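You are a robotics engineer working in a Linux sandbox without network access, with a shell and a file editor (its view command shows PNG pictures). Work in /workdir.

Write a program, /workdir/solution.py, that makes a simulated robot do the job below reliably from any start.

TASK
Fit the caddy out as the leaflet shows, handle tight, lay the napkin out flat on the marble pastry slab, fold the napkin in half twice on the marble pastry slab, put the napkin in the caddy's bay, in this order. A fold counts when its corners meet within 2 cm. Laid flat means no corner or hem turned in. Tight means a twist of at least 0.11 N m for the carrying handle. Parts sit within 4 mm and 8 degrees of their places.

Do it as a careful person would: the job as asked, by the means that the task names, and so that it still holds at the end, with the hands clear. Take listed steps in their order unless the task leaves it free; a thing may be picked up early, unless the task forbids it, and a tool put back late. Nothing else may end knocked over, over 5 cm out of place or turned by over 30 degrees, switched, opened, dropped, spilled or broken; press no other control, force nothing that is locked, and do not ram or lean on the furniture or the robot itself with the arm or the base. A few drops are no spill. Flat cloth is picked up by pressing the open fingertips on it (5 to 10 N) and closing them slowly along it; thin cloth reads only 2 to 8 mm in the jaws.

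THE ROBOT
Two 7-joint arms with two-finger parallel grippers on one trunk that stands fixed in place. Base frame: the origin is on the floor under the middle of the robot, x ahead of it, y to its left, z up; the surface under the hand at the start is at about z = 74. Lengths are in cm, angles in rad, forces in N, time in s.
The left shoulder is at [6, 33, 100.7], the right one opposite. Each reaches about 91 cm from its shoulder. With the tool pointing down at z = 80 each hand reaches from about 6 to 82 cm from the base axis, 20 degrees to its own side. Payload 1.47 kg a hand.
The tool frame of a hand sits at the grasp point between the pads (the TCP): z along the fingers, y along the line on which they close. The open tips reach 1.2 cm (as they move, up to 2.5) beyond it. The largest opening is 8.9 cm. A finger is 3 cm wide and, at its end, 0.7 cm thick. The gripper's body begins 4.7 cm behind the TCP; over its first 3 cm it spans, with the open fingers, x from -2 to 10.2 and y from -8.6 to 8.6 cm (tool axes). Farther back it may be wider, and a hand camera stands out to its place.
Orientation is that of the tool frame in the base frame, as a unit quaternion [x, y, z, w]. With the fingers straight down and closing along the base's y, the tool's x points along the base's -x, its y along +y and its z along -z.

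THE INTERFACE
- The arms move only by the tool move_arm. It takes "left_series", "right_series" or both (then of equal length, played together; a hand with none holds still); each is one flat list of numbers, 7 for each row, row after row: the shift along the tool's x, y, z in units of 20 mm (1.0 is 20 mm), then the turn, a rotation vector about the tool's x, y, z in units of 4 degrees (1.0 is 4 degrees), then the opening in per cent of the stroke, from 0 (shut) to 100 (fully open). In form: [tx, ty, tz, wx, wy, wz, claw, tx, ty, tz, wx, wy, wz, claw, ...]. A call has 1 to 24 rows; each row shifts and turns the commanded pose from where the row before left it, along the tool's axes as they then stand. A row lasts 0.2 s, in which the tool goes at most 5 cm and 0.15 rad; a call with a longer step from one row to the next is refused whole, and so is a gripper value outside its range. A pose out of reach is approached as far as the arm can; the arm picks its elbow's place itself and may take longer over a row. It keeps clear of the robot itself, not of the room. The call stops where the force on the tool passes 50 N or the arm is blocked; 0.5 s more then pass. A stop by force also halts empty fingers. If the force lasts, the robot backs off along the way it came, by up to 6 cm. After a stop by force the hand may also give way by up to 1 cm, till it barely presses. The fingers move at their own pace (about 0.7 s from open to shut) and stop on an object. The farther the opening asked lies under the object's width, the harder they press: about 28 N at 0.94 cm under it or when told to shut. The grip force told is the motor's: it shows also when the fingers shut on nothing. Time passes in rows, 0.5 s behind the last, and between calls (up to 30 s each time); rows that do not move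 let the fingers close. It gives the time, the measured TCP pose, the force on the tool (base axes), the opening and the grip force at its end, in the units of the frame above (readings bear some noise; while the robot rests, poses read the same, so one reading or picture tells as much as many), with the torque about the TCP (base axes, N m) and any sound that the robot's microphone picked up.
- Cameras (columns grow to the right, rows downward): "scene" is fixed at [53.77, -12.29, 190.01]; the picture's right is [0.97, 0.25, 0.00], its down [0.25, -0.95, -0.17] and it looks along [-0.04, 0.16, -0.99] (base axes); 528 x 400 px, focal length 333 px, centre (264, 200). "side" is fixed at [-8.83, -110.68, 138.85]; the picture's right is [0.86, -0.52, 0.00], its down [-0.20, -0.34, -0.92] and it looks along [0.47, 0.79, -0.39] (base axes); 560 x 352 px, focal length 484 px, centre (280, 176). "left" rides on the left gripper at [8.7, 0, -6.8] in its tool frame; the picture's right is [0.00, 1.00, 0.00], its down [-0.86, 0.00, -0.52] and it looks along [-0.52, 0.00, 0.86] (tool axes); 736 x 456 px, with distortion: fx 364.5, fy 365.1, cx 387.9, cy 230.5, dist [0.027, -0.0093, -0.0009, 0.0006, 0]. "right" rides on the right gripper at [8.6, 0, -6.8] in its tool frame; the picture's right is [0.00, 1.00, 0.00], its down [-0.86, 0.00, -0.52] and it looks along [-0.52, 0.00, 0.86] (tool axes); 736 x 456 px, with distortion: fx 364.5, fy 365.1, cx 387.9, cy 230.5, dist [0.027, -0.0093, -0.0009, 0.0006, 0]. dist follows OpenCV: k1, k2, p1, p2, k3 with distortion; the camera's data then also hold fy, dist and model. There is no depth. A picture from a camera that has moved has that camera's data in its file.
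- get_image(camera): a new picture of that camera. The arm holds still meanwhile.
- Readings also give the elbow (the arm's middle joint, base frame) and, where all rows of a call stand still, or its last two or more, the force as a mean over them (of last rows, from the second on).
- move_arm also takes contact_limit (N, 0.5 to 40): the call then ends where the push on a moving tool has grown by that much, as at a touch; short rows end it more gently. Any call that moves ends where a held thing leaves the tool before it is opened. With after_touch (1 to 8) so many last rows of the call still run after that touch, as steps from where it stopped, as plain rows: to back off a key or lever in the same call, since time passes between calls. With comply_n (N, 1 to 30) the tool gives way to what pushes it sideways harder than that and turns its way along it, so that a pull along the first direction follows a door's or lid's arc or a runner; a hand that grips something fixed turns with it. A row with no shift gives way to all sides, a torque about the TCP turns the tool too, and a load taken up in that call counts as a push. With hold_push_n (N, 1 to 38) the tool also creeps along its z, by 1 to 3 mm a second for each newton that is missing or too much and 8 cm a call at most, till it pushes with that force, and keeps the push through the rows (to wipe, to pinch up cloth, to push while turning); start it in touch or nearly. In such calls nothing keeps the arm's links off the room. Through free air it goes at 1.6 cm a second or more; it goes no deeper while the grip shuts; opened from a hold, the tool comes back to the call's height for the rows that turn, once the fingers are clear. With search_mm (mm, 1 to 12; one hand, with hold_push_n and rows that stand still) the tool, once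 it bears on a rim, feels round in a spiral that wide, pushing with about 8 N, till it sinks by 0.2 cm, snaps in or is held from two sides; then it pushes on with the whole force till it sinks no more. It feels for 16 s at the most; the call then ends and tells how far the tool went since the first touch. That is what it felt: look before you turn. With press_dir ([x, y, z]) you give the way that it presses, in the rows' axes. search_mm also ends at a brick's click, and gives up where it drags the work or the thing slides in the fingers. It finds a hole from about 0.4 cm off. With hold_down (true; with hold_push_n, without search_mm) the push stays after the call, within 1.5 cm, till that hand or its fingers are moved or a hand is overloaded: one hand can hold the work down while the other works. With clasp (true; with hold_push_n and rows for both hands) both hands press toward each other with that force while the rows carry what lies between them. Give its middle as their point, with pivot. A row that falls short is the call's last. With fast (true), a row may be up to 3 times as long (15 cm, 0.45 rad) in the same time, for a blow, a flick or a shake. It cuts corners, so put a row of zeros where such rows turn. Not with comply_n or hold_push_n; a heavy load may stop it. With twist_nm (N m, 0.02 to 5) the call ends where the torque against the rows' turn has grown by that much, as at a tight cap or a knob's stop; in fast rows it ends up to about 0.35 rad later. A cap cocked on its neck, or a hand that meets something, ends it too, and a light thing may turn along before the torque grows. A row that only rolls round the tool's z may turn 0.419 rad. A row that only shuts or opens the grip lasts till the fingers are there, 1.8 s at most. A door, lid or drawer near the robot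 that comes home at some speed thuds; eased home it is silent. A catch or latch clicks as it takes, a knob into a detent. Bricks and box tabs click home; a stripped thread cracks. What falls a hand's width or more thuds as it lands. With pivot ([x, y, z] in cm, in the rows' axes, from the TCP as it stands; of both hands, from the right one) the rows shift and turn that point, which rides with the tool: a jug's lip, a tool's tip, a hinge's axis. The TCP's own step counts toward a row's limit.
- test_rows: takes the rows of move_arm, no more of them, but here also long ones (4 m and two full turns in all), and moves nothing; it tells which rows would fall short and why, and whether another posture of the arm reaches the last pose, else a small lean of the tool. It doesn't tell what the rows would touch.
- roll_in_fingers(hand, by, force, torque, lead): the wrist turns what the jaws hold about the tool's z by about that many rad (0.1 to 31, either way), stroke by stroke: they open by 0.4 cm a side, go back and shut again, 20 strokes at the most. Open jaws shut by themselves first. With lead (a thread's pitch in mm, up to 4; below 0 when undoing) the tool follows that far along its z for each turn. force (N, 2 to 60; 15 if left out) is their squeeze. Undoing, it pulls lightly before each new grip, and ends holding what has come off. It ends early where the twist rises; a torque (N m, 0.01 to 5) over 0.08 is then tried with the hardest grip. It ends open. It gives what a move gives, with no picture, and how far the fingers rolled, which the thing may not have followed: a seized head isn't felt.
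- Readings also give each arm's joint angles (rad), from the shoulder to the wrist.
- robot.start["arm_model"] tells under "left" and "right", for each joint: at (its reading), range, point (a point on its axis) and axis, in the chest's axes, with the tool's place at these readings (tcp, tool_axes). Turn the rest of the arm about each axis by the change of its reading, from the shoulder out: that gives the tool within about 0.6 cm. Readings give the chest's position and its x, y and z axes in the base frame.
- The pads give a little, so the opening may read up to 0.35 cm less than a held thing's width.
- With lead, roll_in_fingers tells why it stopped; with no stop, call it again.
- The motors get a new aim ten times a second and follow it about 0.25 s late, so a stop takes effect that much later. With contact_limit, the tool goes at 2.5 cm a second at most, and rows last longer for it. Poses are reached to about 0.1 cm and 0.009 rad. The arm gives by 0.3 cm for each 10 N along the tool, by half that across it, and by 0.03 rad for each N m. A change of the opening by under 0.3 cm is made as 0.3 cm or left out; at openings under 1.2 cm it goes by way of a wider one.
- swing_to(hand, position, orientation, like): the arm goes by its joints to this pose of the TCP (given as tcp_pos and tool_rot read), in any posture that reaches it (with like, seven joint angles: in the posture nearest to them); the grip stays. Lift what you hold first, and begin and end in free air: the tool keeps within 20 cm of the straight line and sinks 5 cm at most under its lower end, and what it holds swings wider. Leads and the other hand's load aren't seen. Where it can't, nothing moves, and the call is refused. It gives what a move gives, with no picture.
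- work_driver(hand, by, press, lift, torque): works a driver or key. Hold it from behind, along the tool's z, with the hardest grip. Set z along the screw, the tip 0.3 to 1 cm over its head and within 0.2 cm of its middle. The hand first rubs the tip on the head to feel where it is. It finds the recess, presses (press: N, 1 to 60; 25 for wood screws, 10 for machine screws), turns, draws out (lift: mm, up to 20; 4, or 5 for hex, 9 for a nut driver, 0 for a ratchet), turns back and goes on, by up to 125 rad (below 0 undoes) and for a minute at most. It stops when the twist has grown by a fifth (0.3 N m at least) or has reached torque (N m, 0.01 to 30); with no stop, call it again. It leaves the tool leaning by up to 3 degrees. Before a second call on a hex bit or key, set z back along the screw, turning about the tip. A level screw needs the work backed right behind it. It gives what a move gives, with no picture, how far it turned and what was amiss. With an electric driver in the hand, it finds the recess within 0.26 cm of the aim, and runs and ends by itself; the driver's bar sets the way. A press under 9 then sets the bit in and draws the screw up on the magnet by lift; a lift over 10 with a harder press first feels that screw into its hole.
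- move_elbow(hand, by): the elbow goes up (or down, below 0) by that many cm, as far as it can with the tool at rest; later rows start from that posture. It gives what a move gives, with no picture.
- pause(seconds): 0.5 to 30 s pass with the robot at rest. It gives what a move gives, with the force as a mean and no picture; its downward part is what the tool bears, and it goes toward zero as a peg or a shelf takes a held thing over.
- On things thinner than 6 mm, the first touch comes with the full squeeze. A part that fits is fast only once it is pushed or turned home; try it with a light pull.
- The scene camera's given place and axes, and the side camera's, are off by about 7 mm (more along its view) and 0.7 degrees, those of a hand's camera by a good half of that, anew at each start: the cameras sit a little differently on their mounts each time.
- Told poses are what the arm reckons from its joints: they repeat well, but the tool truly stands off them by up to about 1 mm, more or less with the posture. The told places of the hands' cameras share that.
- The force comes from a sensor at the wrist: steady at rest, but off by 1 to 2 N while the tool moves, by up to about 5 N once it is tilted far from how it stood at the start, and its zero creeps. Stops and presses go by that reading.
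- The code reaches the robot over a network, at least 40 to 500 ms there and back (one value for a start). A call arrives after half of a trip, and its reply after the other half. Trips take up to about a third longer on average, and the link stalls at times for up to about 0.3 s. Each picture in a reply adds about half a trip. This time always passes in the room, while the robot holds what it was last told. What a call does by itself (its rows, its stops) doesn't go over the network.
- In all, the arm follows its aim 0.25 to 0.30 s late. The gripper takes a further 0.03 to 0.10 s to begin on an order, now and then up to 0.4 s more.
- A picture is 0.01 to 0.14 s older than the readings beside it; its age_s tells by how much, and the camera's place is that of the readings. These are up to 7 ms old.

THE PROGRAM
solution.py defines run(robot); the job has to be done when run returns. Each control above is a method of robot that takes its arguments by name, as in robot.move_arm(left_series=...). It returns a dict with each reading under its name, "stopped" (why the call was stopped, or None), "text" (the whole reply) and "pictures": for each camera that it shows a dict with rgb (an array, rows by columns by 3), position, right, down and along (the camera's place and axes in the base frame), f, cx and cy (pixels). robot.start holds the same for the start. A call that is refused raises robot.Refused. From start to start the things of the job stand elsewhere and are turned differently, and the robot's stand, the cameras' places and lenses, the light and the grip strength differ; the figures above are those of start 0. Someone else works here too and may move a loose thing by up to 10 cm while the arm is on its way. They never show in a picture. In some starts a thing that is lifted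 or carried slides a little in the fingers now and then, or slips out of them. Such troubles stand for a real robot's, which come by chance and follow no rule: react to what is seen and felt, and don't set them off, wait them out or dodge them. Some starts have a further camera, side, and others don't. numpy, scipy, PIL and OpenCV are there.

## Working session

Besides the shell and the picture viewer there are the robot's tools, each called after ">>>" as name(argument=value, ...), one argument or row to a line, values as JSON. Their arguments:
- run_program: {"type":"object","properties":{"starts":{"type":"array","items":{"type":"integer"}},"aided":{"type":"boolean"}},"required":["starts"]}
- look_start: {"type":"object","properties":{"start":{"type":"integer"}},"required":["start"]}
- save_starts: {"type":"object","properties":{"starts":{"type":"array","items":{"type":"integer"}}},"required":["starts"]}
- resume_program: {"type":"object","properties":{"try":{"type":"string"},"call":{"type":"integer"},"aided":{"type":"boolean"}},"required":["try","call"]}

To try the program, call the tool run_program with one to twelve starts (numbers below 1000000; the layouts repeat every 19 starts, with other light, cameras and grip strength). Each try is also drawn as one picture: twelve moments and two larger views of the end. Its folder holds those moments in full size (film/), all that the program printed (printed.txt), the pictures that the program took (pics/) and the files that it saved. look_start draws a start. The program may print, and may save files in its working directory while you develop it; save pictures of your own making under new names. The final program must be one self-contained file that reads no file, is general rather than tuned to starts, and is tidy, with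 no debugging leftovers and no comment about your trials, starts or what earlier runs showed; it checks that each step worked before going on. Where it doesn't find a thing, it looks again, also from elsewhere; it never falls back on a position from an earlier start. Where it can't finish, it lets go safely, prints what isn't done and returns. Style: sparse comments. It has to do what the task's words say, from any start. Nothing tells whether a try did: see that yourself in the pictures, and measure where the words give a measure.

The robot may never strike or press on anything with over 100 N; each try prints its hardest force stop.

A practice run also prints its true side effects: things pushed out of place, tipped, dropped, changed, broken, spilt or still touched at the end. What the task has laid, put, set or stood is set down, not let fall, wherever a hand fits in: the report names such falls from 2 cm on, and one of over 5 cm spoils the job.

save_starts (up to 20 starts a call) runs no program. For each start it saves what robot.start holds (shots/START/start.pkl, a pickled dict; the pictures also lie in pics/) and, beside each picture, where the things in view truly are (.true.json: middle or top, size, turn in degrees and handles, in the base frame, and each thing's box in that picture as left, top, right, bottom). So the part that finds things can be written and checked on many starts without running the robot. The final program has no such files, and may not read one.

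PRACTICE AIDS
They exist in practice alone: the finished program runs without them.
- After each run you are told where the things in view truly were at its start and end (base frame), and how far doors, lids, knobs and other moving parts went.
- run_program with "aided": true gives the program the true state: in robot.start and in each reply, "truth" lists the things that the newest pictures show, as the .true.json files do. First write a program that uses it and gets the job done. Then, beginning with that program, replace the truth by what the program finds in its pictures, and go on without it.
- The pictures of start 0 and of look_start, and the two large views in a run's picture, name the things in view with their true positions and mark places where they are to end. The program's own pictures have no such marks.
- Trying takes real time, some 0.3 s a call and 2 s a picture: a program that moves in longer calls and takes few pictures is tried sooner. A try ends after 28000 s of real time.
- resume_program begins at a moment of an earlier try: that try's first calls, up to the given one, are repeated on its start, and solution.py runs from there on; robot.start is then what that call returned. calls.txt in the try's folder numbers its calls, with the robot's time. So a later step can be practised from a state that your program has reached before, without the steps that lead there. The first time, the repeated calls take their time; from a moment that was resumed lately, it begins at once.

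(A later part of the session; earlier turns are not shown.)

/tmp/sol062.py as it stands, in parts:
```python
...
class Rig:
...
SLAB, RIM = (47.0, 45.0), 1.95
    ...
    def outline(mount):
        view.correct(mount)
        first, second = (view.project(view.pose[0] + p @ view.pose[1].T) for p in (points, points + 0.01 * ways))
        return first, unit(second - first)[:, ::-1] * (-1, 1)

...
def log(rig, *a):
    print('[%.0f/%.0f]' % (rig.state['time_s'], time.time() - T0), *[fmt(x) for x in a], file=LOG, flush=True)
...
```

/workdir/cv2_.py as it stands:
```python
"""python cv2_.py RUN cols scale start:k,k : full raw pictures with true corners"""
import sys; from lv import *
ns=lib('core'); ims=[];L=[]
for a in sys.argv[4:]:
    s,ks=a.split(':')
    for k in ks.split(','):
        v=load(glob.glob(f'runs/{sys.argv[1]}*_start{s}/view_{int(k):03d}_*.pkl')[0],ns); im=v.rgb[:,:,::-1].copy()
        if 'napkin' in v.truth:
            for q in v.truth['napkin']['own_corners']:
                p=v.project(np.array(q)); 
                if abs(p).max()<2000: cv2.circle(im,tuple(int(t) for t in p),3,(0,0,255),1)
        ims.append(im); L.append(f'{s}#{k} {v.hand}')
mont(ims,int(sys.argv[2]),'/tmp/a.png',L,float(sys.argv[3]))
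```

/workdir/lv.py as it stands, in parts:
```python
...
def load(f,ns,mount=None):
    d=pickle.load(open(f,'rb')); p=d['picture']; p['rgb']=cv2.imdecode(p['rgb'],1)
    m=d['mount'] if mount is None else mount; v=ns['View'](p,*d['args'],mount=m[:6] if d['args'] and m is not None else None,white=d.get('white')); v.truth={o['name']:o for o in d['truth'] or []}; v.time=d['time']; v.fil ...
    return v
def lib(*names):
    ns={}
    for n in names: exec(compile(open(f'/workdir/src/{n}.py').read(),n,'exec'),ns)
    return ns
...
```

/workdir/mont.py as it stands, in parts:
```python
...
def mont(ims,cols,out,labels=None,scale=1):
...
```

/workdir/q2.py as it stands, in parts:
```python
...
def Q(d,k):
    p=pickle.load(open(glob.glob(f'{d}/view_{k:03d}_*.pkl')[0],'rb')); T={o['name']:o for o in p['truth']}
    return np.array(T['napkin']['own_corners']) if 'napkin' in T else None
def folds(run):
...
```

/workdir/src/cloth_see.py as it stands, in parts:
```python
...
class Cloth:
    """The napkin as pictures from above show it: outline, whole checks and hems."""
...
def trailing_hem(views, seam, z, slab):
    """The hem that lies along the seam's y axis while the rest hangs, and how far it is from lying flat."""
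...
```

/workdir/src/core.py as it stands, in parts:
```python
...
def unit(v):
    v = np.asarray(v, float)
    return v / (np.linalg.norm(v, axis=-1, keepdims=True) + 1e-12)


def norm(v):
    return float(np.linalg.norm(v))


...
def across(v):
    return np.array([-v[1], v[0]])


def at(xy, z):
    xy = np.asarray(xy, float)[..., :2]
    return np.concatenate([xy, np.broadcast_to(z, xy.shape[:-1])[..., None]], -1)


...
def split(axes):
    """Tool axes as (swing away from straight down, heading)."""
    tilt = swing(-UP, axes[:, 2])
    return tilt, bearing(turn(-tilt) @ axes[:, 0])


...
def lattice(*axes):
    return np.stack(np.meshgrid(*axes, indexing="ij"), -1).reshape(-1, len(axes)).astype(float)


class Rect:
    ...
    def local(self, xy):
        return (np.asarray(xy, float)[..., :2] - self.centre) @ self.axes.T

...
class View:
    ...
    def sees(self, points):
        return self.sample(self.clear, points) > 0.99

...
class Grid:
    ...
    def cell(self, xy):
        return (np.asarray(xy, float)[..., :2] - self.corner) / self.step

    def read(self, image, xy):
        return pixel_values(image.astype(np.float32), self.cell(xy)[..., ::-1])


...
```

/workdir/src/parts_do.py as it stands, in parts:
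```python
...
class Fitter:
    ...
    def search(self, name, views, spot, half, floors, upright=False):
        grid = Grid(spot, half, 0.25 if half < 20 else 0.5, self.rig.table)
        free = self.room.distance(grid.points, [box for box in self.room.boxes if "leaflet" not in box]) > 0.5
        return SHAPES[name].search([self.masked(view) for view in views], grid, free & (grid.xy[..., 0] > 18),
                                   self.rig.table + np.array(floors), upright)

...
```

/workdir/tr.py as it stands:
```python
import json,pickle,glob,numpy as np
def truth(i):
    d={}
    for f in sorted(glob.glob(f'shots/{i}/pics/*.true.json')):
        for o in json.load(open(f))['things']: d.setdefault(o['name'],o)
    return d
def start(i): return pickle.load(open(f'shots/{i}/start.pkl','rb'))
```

```bash
cd /workdir && cat > q7.py <<'E'
"""fold 2: corners before, at release and after, x along the carry, y toward the open side"""
import sys
from q2 import *
np.set_printoptions(linewidth=250,suppress=True)
for run in sys.argv[1:]:
  for d in sorted(glob.glob(f'runs/{run}_start*'),key=lambda d:int(d.split('start')[1])):
    L=open(d+'/log.txt').read().split('\n')
    for i,l in enumerate(L):
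        if '] LOOK' in l: look=int(l.split()[2])
        if '] jut' in l: jut=float(l.split()[2])
        if '] LAY fold' in l:
            r=next((m for m in L[i:i+12] if 'RELEASED' in m),None); k=next((m for m in L[i:i+16] if '] LOOK' in m),None)
            if not r or not k: continue
            W=[m.split('widths ')[1] for m in L[i:i+8] if 'widths' in m]
            a,b,c=Q(d,look),Q(d,int(r.split()[2])),Q(d,int(k.split()[2]))
            if a is None or c is None: continue
            o=np.argsort(a[:,1]); car,sta=o[:2],o[2:]
            v=load(glob.glob(f'{d}/view_{look:03d}_*.pkl')[0],ns); ce=np.array(v.truth['napkin']['centre'])
            org=a[sta].mean(0); sx=np.sign(org[0]-ce[0]); f=lambda q:np.stack([q[:,1]-org[1],sx*(q[:,0]-org[0]),q[:,2]-74],1)
            s=lambda a:' '.join('(%4.1f %4.1f %4.1f)'%tuple(x) for x in a)
            print(d[5:].ljust(12),'jut %.2f'%jut,W[0],W[-1],'sx',sx,'before',s(f(a[car])),'| sta',s(f(c[sta])),'car',s(f(c[car])),'gap %.1f'%max(norm(p-q) for p,q in itertools.combinations(c,2)))
E
python3 q7.py 058 061 062 063
```

```text
061_start58  jut 1.98 [1.36] [0.2] sx -1.0 before (-33.1  0.7 -0.3) (-32.8  0.3 -1.5) | sta (-0.5  0.2  0.1) (-0.2 -0.0  0.1) car ( 1.4 -0.1  0.4) ( 0.8 -0.2  1.4) gap 1.9
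061_start64  jut 2.24 [0.24] [0.24] sx 1.0 before (-32.8  0.2 -0.7) (-32.7  0.9 -1.3) | sta ( 0.0  0.7  0.8) ( 0.6 -0.4  0.3) car ( 0.1 -0.1  0.5) ( 0.2  0.5  1.0) gap 1.3
062_start60  jut 1.96 [0.29] [0.24] sx -1.0 before (-33.1  0.5 -0.1) (-32.9  0.4 -1.4) | sta (-0.1  0.0  0.1) (-0.3  0.0  0.1) car ( 0.2  0.2  0.2) ( 0.5  0.1  0.8) gap 1.1
062_start63  jut 2.28 [0.24] [0.19] sx -1.0 before (-32.4 -0.0 -1.1) (-32.4  0.0 -1.3) | sta (-0.3  0.9  1.2) ( 0.4 -0.2  0.2) car ( 1.4 -0.4  0.5) ( 1.0 -0.1  0.8) gap 2.2
062_start65  jut 2.03 [0.27] [0.23] sx -1.0 before (-33.1  0.6 -1.2) (-32.7  0.4 -1.0) | sta (-0.1  0.2  0.1) ( 0.2 -0.0  0.1) car ( 1.3  0.1  0.5) ( 0.7  0.1  0.5) gap 1.5
062_start67  jut 1.98 [0.19] [0.19] sx -1.0 before (-33.1 -0.3  1.7) (-32.9  1.4 -0.5) | sta ( 0.0  0.6  0.7) ( 0.6 -0.2  0.7) car ( 0.7 -1.9  0.1) ( 0.9  0.2  1.0) gap 2.7
062_start69  jut 1.96 [0.24] [0.21] sx 1.0 before (-33.0 -0.4 -1.0) (-33.0  0.4 -1.4) | sta (-0.1 -0.3  0.2) ( 0.0  0.3  0.3) car ( 0.6 -0.7  0.9) ( 0.3 -0.0  1.9) gap 1.8
062_start75  jut 1.93 [0.25] [0.25] sx 1.0 before (-32.5  0.3 -1.4) (-32.1  0.4 -1.1) | sta (-0.2 -0.1  0.4) ( 0.1  0.0  0.2) car (-0.2 -0.2  1.3) (-0.7 -0.2  1.2) gap 1.2
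063_start76  jut 2.14 [0.24] [0.21] sx -1.0 before (-33.3 -0.3 -0.8) (-32.6  0.1  0.6) | sta (-0.2 -0.0  0.1) ( 0.3  0.1  0.1) car ( 0.4 -0.5  1.1) (-0.4  0.1  0.8) gap 1.3
063_start77  jut 1.97 [0.25] [0.2] sx -1.0 before (-32.8 -0.6  1.6) (-32.5  1.5 -0.1) | sta (-0.7 -0.9  0.0) ( 0.4  1.2  0.1) car ( 1.5 -0.8  0.2) ( 1.0  0.6  0.3) gap 2.4
063_start78  jut 2.13 [0.21] [0.21] sx -1.0 before (-33.2 -0.4 -1.6) (-32.5  0.5 -0.2) | sta (-0.5  0.6  0.1) ( 0.8 -0.2  0.1) car ( 2.3 -0.9  0.1) ( 0.2 -0.5  0.2) gap 3.3
063_start79  jut 2.05 [0.26] [0.19] sx -1.0 before (-33.0 -1.0 -1.9) (-32.7 -0.4 -0.5) | sta (-0.7 -0.0  0.3) ( 0.2  0.1  0.2) car ( 1.0 -1.0  0.5) (-3.3 -7.4  0.2) gap 8.2
063_start80  jut 2.08 [0.29] [0.24] sx -1.0 before (-32.3 -0.2 -2.1) (-32.1 -0.1 -1.4) | sta (-0.8  0.4  0.2) (-0.2 -0.3  0.2) car ( 1.2 -0.2  1.4) ( 0.8 -0.1  1.2) gap 2.4
063_start81  jut 2.18 [0.23] [0.23] sx -1.0 before (-33.4 -0.5 -0.4) (-31.4 -1.2 -1.4) | sta (-0.3  0.2  0.2) ( 0.3 -0.2  0.1) car ( 0.6 -0.9  0.2) (-1.2 -1.6  1.7) gap 2.6
063_start83  jut 2.02 [0.24] [0.21] sx -1.0 before (-33.1  0.3  0.6) (-33.0  0.2 -0.6) | sta (-0.5  0.2  0.1) (-0.2 -0.0  0.1) car ( 0.8 -0.3  0.1) ( 0.4 -0.5  0.4) gap 1.3
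063_start85  jut 2.19 [1.27] [1.25] sx -1.0 before (-32.4  0.8 -0.9) (-31.8  1.1 -1.4) | sta (-1.5 -0.6  0.2) ( 0.5  0.6  0.1) car ( 2.3  0.2  0.1) ( 1.3  1.0  0.6) gap 3.9
063_start89  jut 2.33 [1.31] [0.19] sx -1.0 before (-32.8  0.3 -1.5) (-31.7 -0.1 -1.8) | sta (-0.1  0.0  0.1) (-0.3  0.0  0.1) car ( 1.2 -0.4  0.9) ( 0.0 -1.2  2.1) gap 2.4
063_start93  jut 2.23 [0.24] [0.24] sx 1.0 before (-32.5 -0.2 -1.6) (-32.0 -0.9 -0.5) | sta (-0.2 -0.1  0.2) ( 0.5  0.1  0.2) car ( 0.2 -0.2  1.3) (-0.5 -0.8  1.1) gap 1.6
063_start94  jut 2.18 [0.24] [0.19] sx -1.0 before (-33.3  0.2 -0.3) (-33.1 -0.4 -1.0) | sta (-0.4  0.2  0.1) ( 0.1 -0.1  0.1) car ( 0.4  0.1  0.6) (-0.2 -0.3  1.1) gap 1.2
```

```bash
cd /workdir && cp src/cloth_do.py src/cloth_do_063.py && cp src/cloth_see.py src/cloth_see_063.py && cp src/parts_do.py src/parts_do_063.py && cat > q8.py <<'E'
"""sharpness of trailing corners at aim time"""
import sys
from q2 import *
ns=lib('core','survey','cloth_see'); globals().update(ns)
import tr
ims=[];lab=[]
def slab_of(d):
    l=next(l for l in open(d+'/log.txt') if '] survey' in l); m=re.search(r'survey (\[.*?\]) (\S+)',l); return Rect(ast.literal_eval(m[1]),float(m[2]),SLAB)
def blunt(cloth,corner,out):
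    near=cloth.outline[np.linalg.norm(cloth.outline-corner,axis=1)<3]
    if not len(near): return [9]
    tip=near[np.argmax(near@out)]
    r=[]
    for depth in (0.5,0.8):
        cap=near[(near-tip)@out>-depth]; r.append(np.ptp(cap@across(out))-2*depth)
    d=np.linalg.norm(cloth.grid.xy-tip,axis=-1)
    r.append(cloth.mask[d<1.2].mean()*4)
    return r
if __name__=='__main__':
  for run in sys.argv[1:]:
    for d,look,dents,kh,ka,flaw,hist,hem in folds(run):
        b=Q(d,kh); b=Q(d,kh-1) if b is None else b; c=Q(d,ka)
        if b is None or c is None: continue
        m=re.search(r'HEM \d+ (\[.*?\]) (\S+)',hem); seam=Rect(ast.literal_eval(m[1]),math.radians(float(m[2])))
        o=np.argsort(b[:,2]); lo=sorted(o[:2],key=lambda j:seam.local(b[j])[1]); hi=o[2:]
        vs=[load(glob.glob(f'{d}/view_{k:03d}_*.pkl')[0],ns) for k in (kh-1,kh)]; slab=slab_of(d)
        H,fl=trailing_hem(vs,seam,vs[0].table+0.1,slab)
        for j,end,s in zip(lo,H.ends,(-1,1)):
            v=max(vs,key=lambda v:v.sees(at(end+lattice((-2,0,2),(-2,0,2)),74.1)).mean()-0.001*norm(v.origin[:2]-end))
            cl=Cloth([v],end,v.table+0.1,slab); out=unit(-H.inward+s*H.way)
            r=blunt(cl,end,out); g=min(norm(c[j]-c[h]) for h in hi)
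            im=cl.rgb.copy(); 
            for p in cl.outline: im[tuple(np.round(cl.grid.cell(p)).astype(int))]=(255,0,0)
            im=im[336-30:336+30,336-30:336+30,::-1]
            ims.append(cv2.resize(im,None,fx=3,fy=3,interpolation=cv2.INTER_NEAREST)); lab.append(f"{d.split('start')[1]}#{kh} {r[0]:.1f} {r[-1]:.2f}")
            print(d[5:],kh,s,'z %.1f g %.1f'%(b[j,2]-74,g),'inside %.1f'%((end-b[j,:2])@out),'| flaw %.2f len %.1f near %.2f'%(fl,H.length,np.linalg.norm(cl.outline-end,axis=1).min()),np.round(r,2))
  mont(ims,10,'/tmp/a.png',lab,1.0)
E
python3 q8.py 061 062 063
```

```text
061_start57 22 -1 z 0.2 g 2.8 inside 0.6 | flaw 1.13 len 32.8 near 1.08 [1.21 1.32 1.61]
061_start57 22 1 z 0.1 g 1.7 inside 2.5 | flaw 1.13 len 32.8 near 1.12 [1.47 1.67 1.68]
061_start58 19 -1 z 0.1 g 0.5 inside -0.3 | flaw 0.48 len 33.0 near 0.45 [0.59 0.61 1.54]
061_start58 19 1 z 0.6 g 0.5 inside 0.2 | flaw 0.48 len 33.0 near 0.35 [0.41 0.61 1.43]
061_start59 20 -1 z 0.2 g 5.4 inside -0.0 | flaw 0.79 len 32.4 near 0.73 [0.77 0.96 1.58]
061_start59 20 1 z 0.8 g 0.8 inside 1.4 | flaw 0.79 len 32.4 near 0.00 [0.33 0.26 1.37]
061_start61 18 -1 z 0.1 g 5.2 inside -0.4 | flaw 0.57 len 32.8 near 0.00 [0.15 0.08 1.26]
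061_start61 18 1 z 0.1 g 0.8 inside -0.1 | flaw 0.57 len 32.8 near 0.25 [0.33 0.53 1.34]
061_start64 31 -1 z 0.1 g 0.9 inside 0.4 | flaw 0.51 len 33.1 near 0.45 [0.77 0.96 1.54]
061_start64 31 1 z 1.4 g 1.4 inside 0.6 | flaw 0.51 len 33.1 near 0.12 [0.24 0.08 1.26]
061_start66 18 -1 z 0.1 g 4.3 inside -1.0 | flaw 1.60 len 32.1 near 0.12 [0.77 0.79 1.47]
061_start66 18 1 z 0.1 g 6.0 inside 2.1 | flaw 1.60 len 32.1 near 0.25 [0.41 0.61 1.39]
061_start67 19 -1 z 0.9 g 2.1 inside 0.3 | flaw 0.38 len 32.6 near 0.25 [0.06 0.09 1.26]
061_start67 19 1 z 0.1 g 0.9 inside -0.3 | flaw 0.38 len 32.6 near 0.00 [0.06 0.08 1.26]
061_start67 28 -1 z 0.7 g 0.8 inside 0.3 | flaw 0.29 len 33.0 near 0.18 [ 0.06 -0.1   1.19]
061_start67 28 1 z 0.5 g 1.4 inside -0.5 | flaw 0.29 len 33.0 near 0.25 [ 0.06 -0.09  1.22]
062_start60 15 -1 z 0.1 g 0.0 inside -0.0 | flaw 0.57 len 32.9 near 0.28 [0.59 0.61 1.46]
062_start60 15 1 z 0.1 g 0.7 inside -0.2 | flaw 0.57 len 32.9 near 0.52 [0.59 0.61 1.31]
062_start63 16 -1 z 0.9 g 1.7 inside 0.7 | flaw 0.49 len 33.1 near 0.18 [0.06 0.08 1.24]
062_start63 16 1 z 0.1 g 0.1 inside -0.2 | flaw 0.49 len 33.1 near 0.25 [0.24 0.08 1.24]
062_start65 15 -1 z 0.9 g 0.5 inside 0.5 | flaw 0.25 len 32.8 near 0.18 [0.24 0.43 1.31]
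062_start65 15 1 z 0.4 g 0.6 inside -0.1 | flaw 0.25 len 32.8 near 0.18 [0.33 0.34 1.34]
062_start67 19 -1 z 1.1 g 1.4 inside 0.8 | flaw 0.59 len 33.0 near 0.52 [-0.12 -0.1   1.16]
062_start67 19 1 z 0.3 g 2.4 inside -0.1 | flaw 0.59 len 33.0 near 0.52 [0.77 0.79 1.62]
062_start69 17 -1 z 1.6 g 0.5 inside 0.9 | flaw 1.09 len 31.9 near 0.18 [-0.29 -0.27  1.05]
062_start69 17 1 z 0.1 g 0.3 inside -0.3 | flaw 1.09 len 31.9 near 0.79 [0.94 1.49 1.53]
062_start69 28 -1 z 0.1 g 0.7 inside -0.1 | flaw 0.67 len 33.3 near 0.12 [0.24 0.43 1.31]
062_start69 28 1 z 1.2 g 0.6 inside 1.0 | flaw 0.67 len 33.3 near 0.71 [1.39 1.58 1.72]
062_start75 15 -1 z 0.1 g 0.6 inside -0.2 | flaw 0.37 len 32.9 near 0.00 [0.06 0.17 1.23]
062_start75 15 1 z 0.1 g 0.6 inside -0.1 | flaw 0.37 len 32.9 near 0.40 [0.24 0.34 1.35]
063_start76 48 -1 z 0.1 g 0.1 inside 0.7 | flaw 1.17 len 31.8 near 0.18 [ 0.15 -0.09  1.22]
063_start76 48 1 z 0.1 g 1.3 inside 0.6 | flaw 1.17 len 31.8 near 0.98 [1.13 1.23 1.54]
063_start76 63 -1 z 0.1 g 0.9 inside 1.6 | flaw 0.90 len 33.0 near 0.00 [0.41 0.43 1.39]
063_start76 63 1 z 0.9 g 1.1 inside 0.5 | flaw 0.90 len 33.0 near 0.90 [1.3  2.2  1.54]
063_start76 70 -1 z 0.1 g 0.5 inside 0.1 | flaw 0.43 len 32.9 near 0.28 [0.86 0.96 1.6 ]
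063_start76 70 1 z 0.9 g 1.3 inside -0.0 | flaw 0.43 len 32.9 near 0.18 [ 0.07 -0.18  1.15]
063_start77 68 -1 z 0.1 g 2.4 inside 1.6 | flaw 0.85 len 32.2 near 0.28 [0.59 0.87 1.5 ]
063_start77 68 1 z 0.4 g 2.1 inside -0.1 | flaw 0.85 len 32.2 near 0.45 [0.59 0.7  1.39]
063_start78 104 -1 z 0.1 g 1.8 inside 0.1 | flaw 0.80 len 32.8 near 0.35 [0.51 0.61 1.43]
063_start78 104 1 z 1.4 g 1.9 inside 1.1 | flaw 0.80 len 32.8 near 0.80 [1.83 2.03 1.82]
063_start79 49 -1 z 1.7 g 1.0 inside 1.4 | flaw 0.40 len 33.3 near 0.12 [0.15 0.08 1.2 ]
063_start79 49 1 z 0.1 g 1.6 inside -0.5 | flaw 0.40 len 33.3 near 0.28 [0.78 0.88 1.53]
063_start80 57 -1 z 0.1 g 3.3 inside 1.2 | flaw 1.30 len 32.9 near 0.00 [1.12 1.32 1.67]
063_start80 57 1 z 1.0 g 2.7 inside 0.1 | flaw 1.30 len 32.9 near 0.53 [0.94 1.14 1.6 ]
063_start80 65 -1 z 1.8 g 0.8 inside 0.8 | flaw 0.85 len 32.7 near 0.12 [-0.03 -0.19  1.16]
063_start80 65 1 z 0.2 g 0.7 inside 0.1 | flaw 0.85 len 32.7 near 0.79 [1.39 1.32 1.71]
063_start81 46 -1 z 0.8 g 0.8 inside 0.0 | flaw 0.81 len 32.4 near 0.28 [0.59 0.43 1.52]
063_start81 46 1 z 0.1 g 2.3 inside 1.1 | flaw 0.81 len 32.4 near 0.79 [2.01 1.85 1.62]
063_start83 65 -1 z 0.1 g 0.3 inside 0.4 | flaw 0.84 len 32.5 near 0.84 [1.47 1.49 1.75]
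063_start83 65 1 z 0.2 g 0.6 inside -0.0 | flaw 0.84 len 32.5 near 0.18 [0.24 0.26 1.34]
063_start85 97 -1 z 0.1 g 2.6 inside -0.3 | flaw 0.34 len 33.0 near 0.28 [0.94 0.96 1.56]
063_start85 97 1 z 0.1 g 0.6 inside -0.1 | flaw 0.34 len 33.0 near 0.18 [0.24 0.26 1.3 ]
063_start89 54 -1 z 0.1 g 0.1 inside -0.5 | flaw 0.75 len 32.3 near 0.28 [0.86 0.79 1.52]
063_start89 54 1 z 0.1 g 0.3 inside 0.3 | flaw 0.75 len 32.3 near 0.45 [1.3  1.14 1.71]
063_start93 96 -1 z 0.6 g 1.2 inside -0.1 | flaw 0.55 len 33.5 near 0.50 [0.68 0.61 1.41]
063_start93 96 1 z 0.2 g 1.5 inside 0.1 | flaw 0.55 len 33.5 near 0.28 [0.24 0.26 1.34]
063_start94 64 -1 z 0.2 g 3.0 inside 2.6 | flaw 1.15 len 33.5 near 0.35 [0.33 0.26 1.35]
063_start94 64 1 z 0.2 g 1.0 inside 0.8 | flaw 1.15 len 33.5 near 0.62 [0.51 0.96 1.43]
063_start94 73 -1 z 1.2 g 0.7 inside 0.6 | flaw 0.90 len 32.8 near 0.40 [0.41 0.34 1.47]
063_start94 73 1 z 1.0 g 1.0 inside 0.5 | flaw 0.90 len 32.8 near 0.56 [0.77 0.87 1.49]
```

View /tmp/a.png

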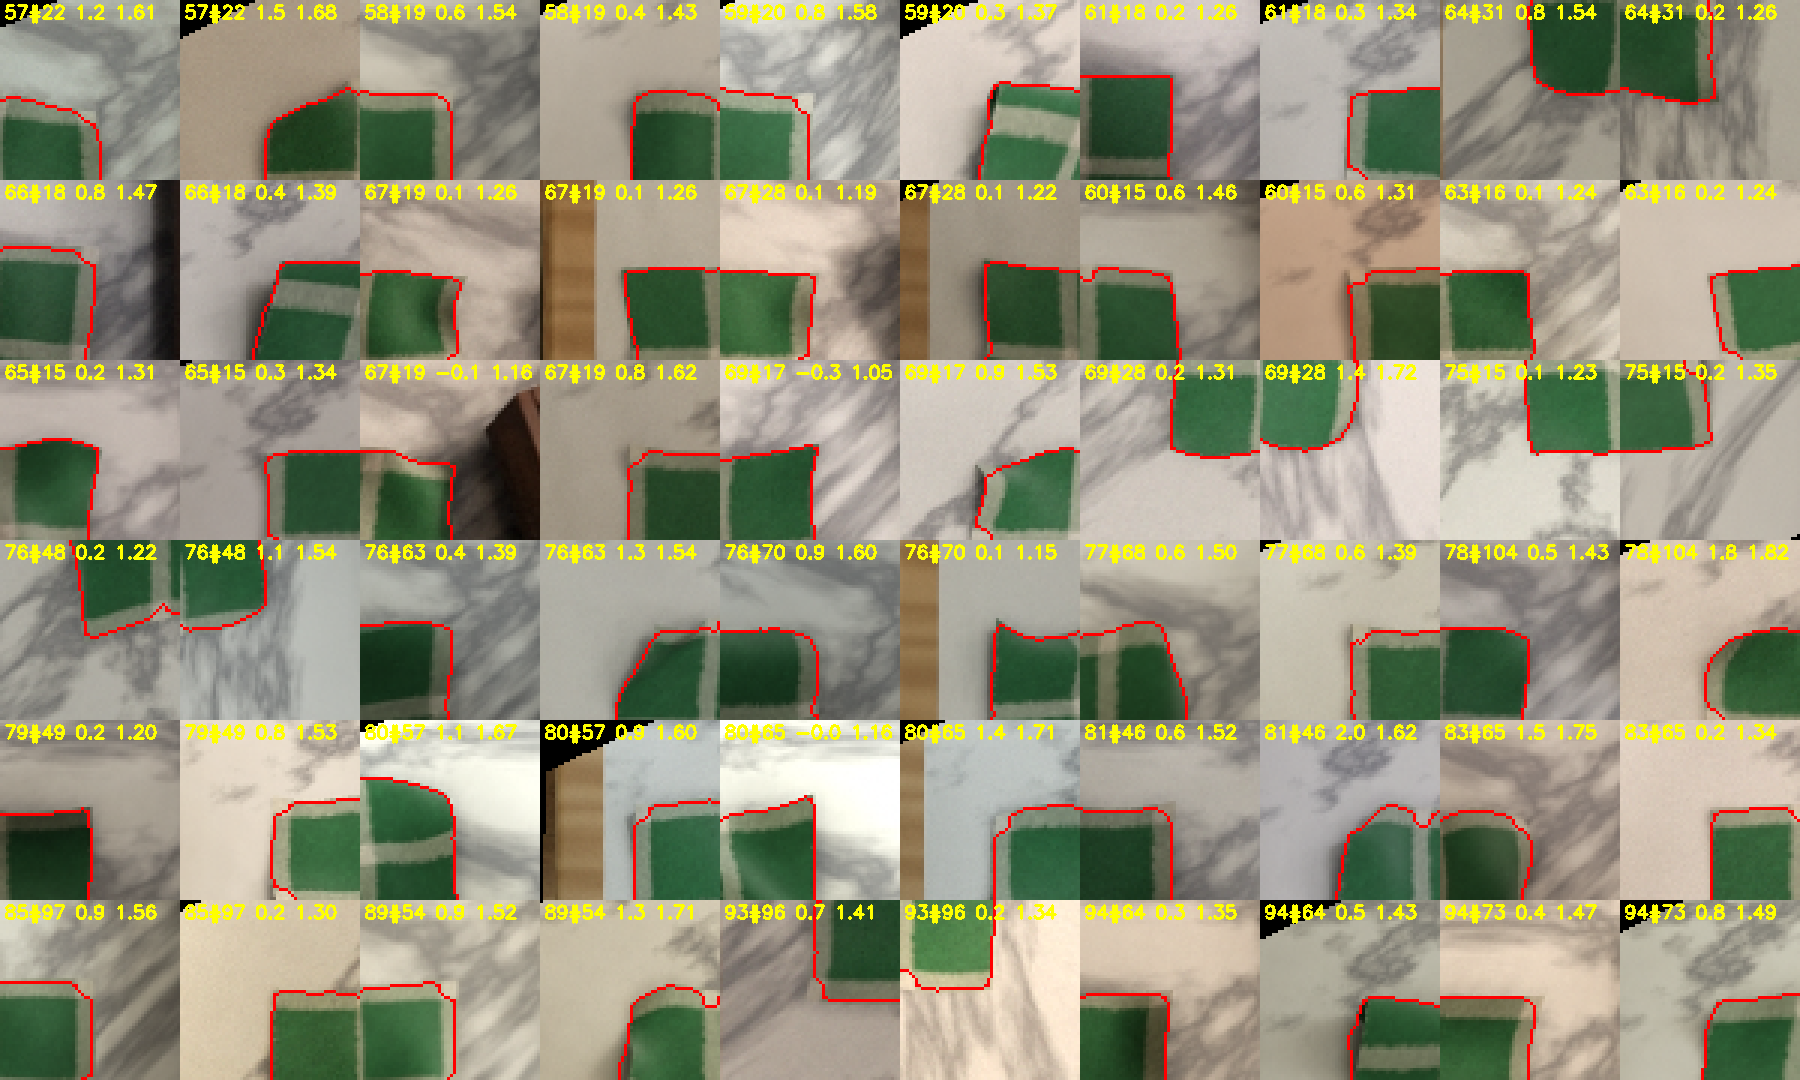

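```bash
cd /workdir && python3 cv2_.py 063 3 0.82 77:69 81:47 80:58 85:98 83:66 89:55 78:105 93:97 79:50
```

```text
(no output)
```

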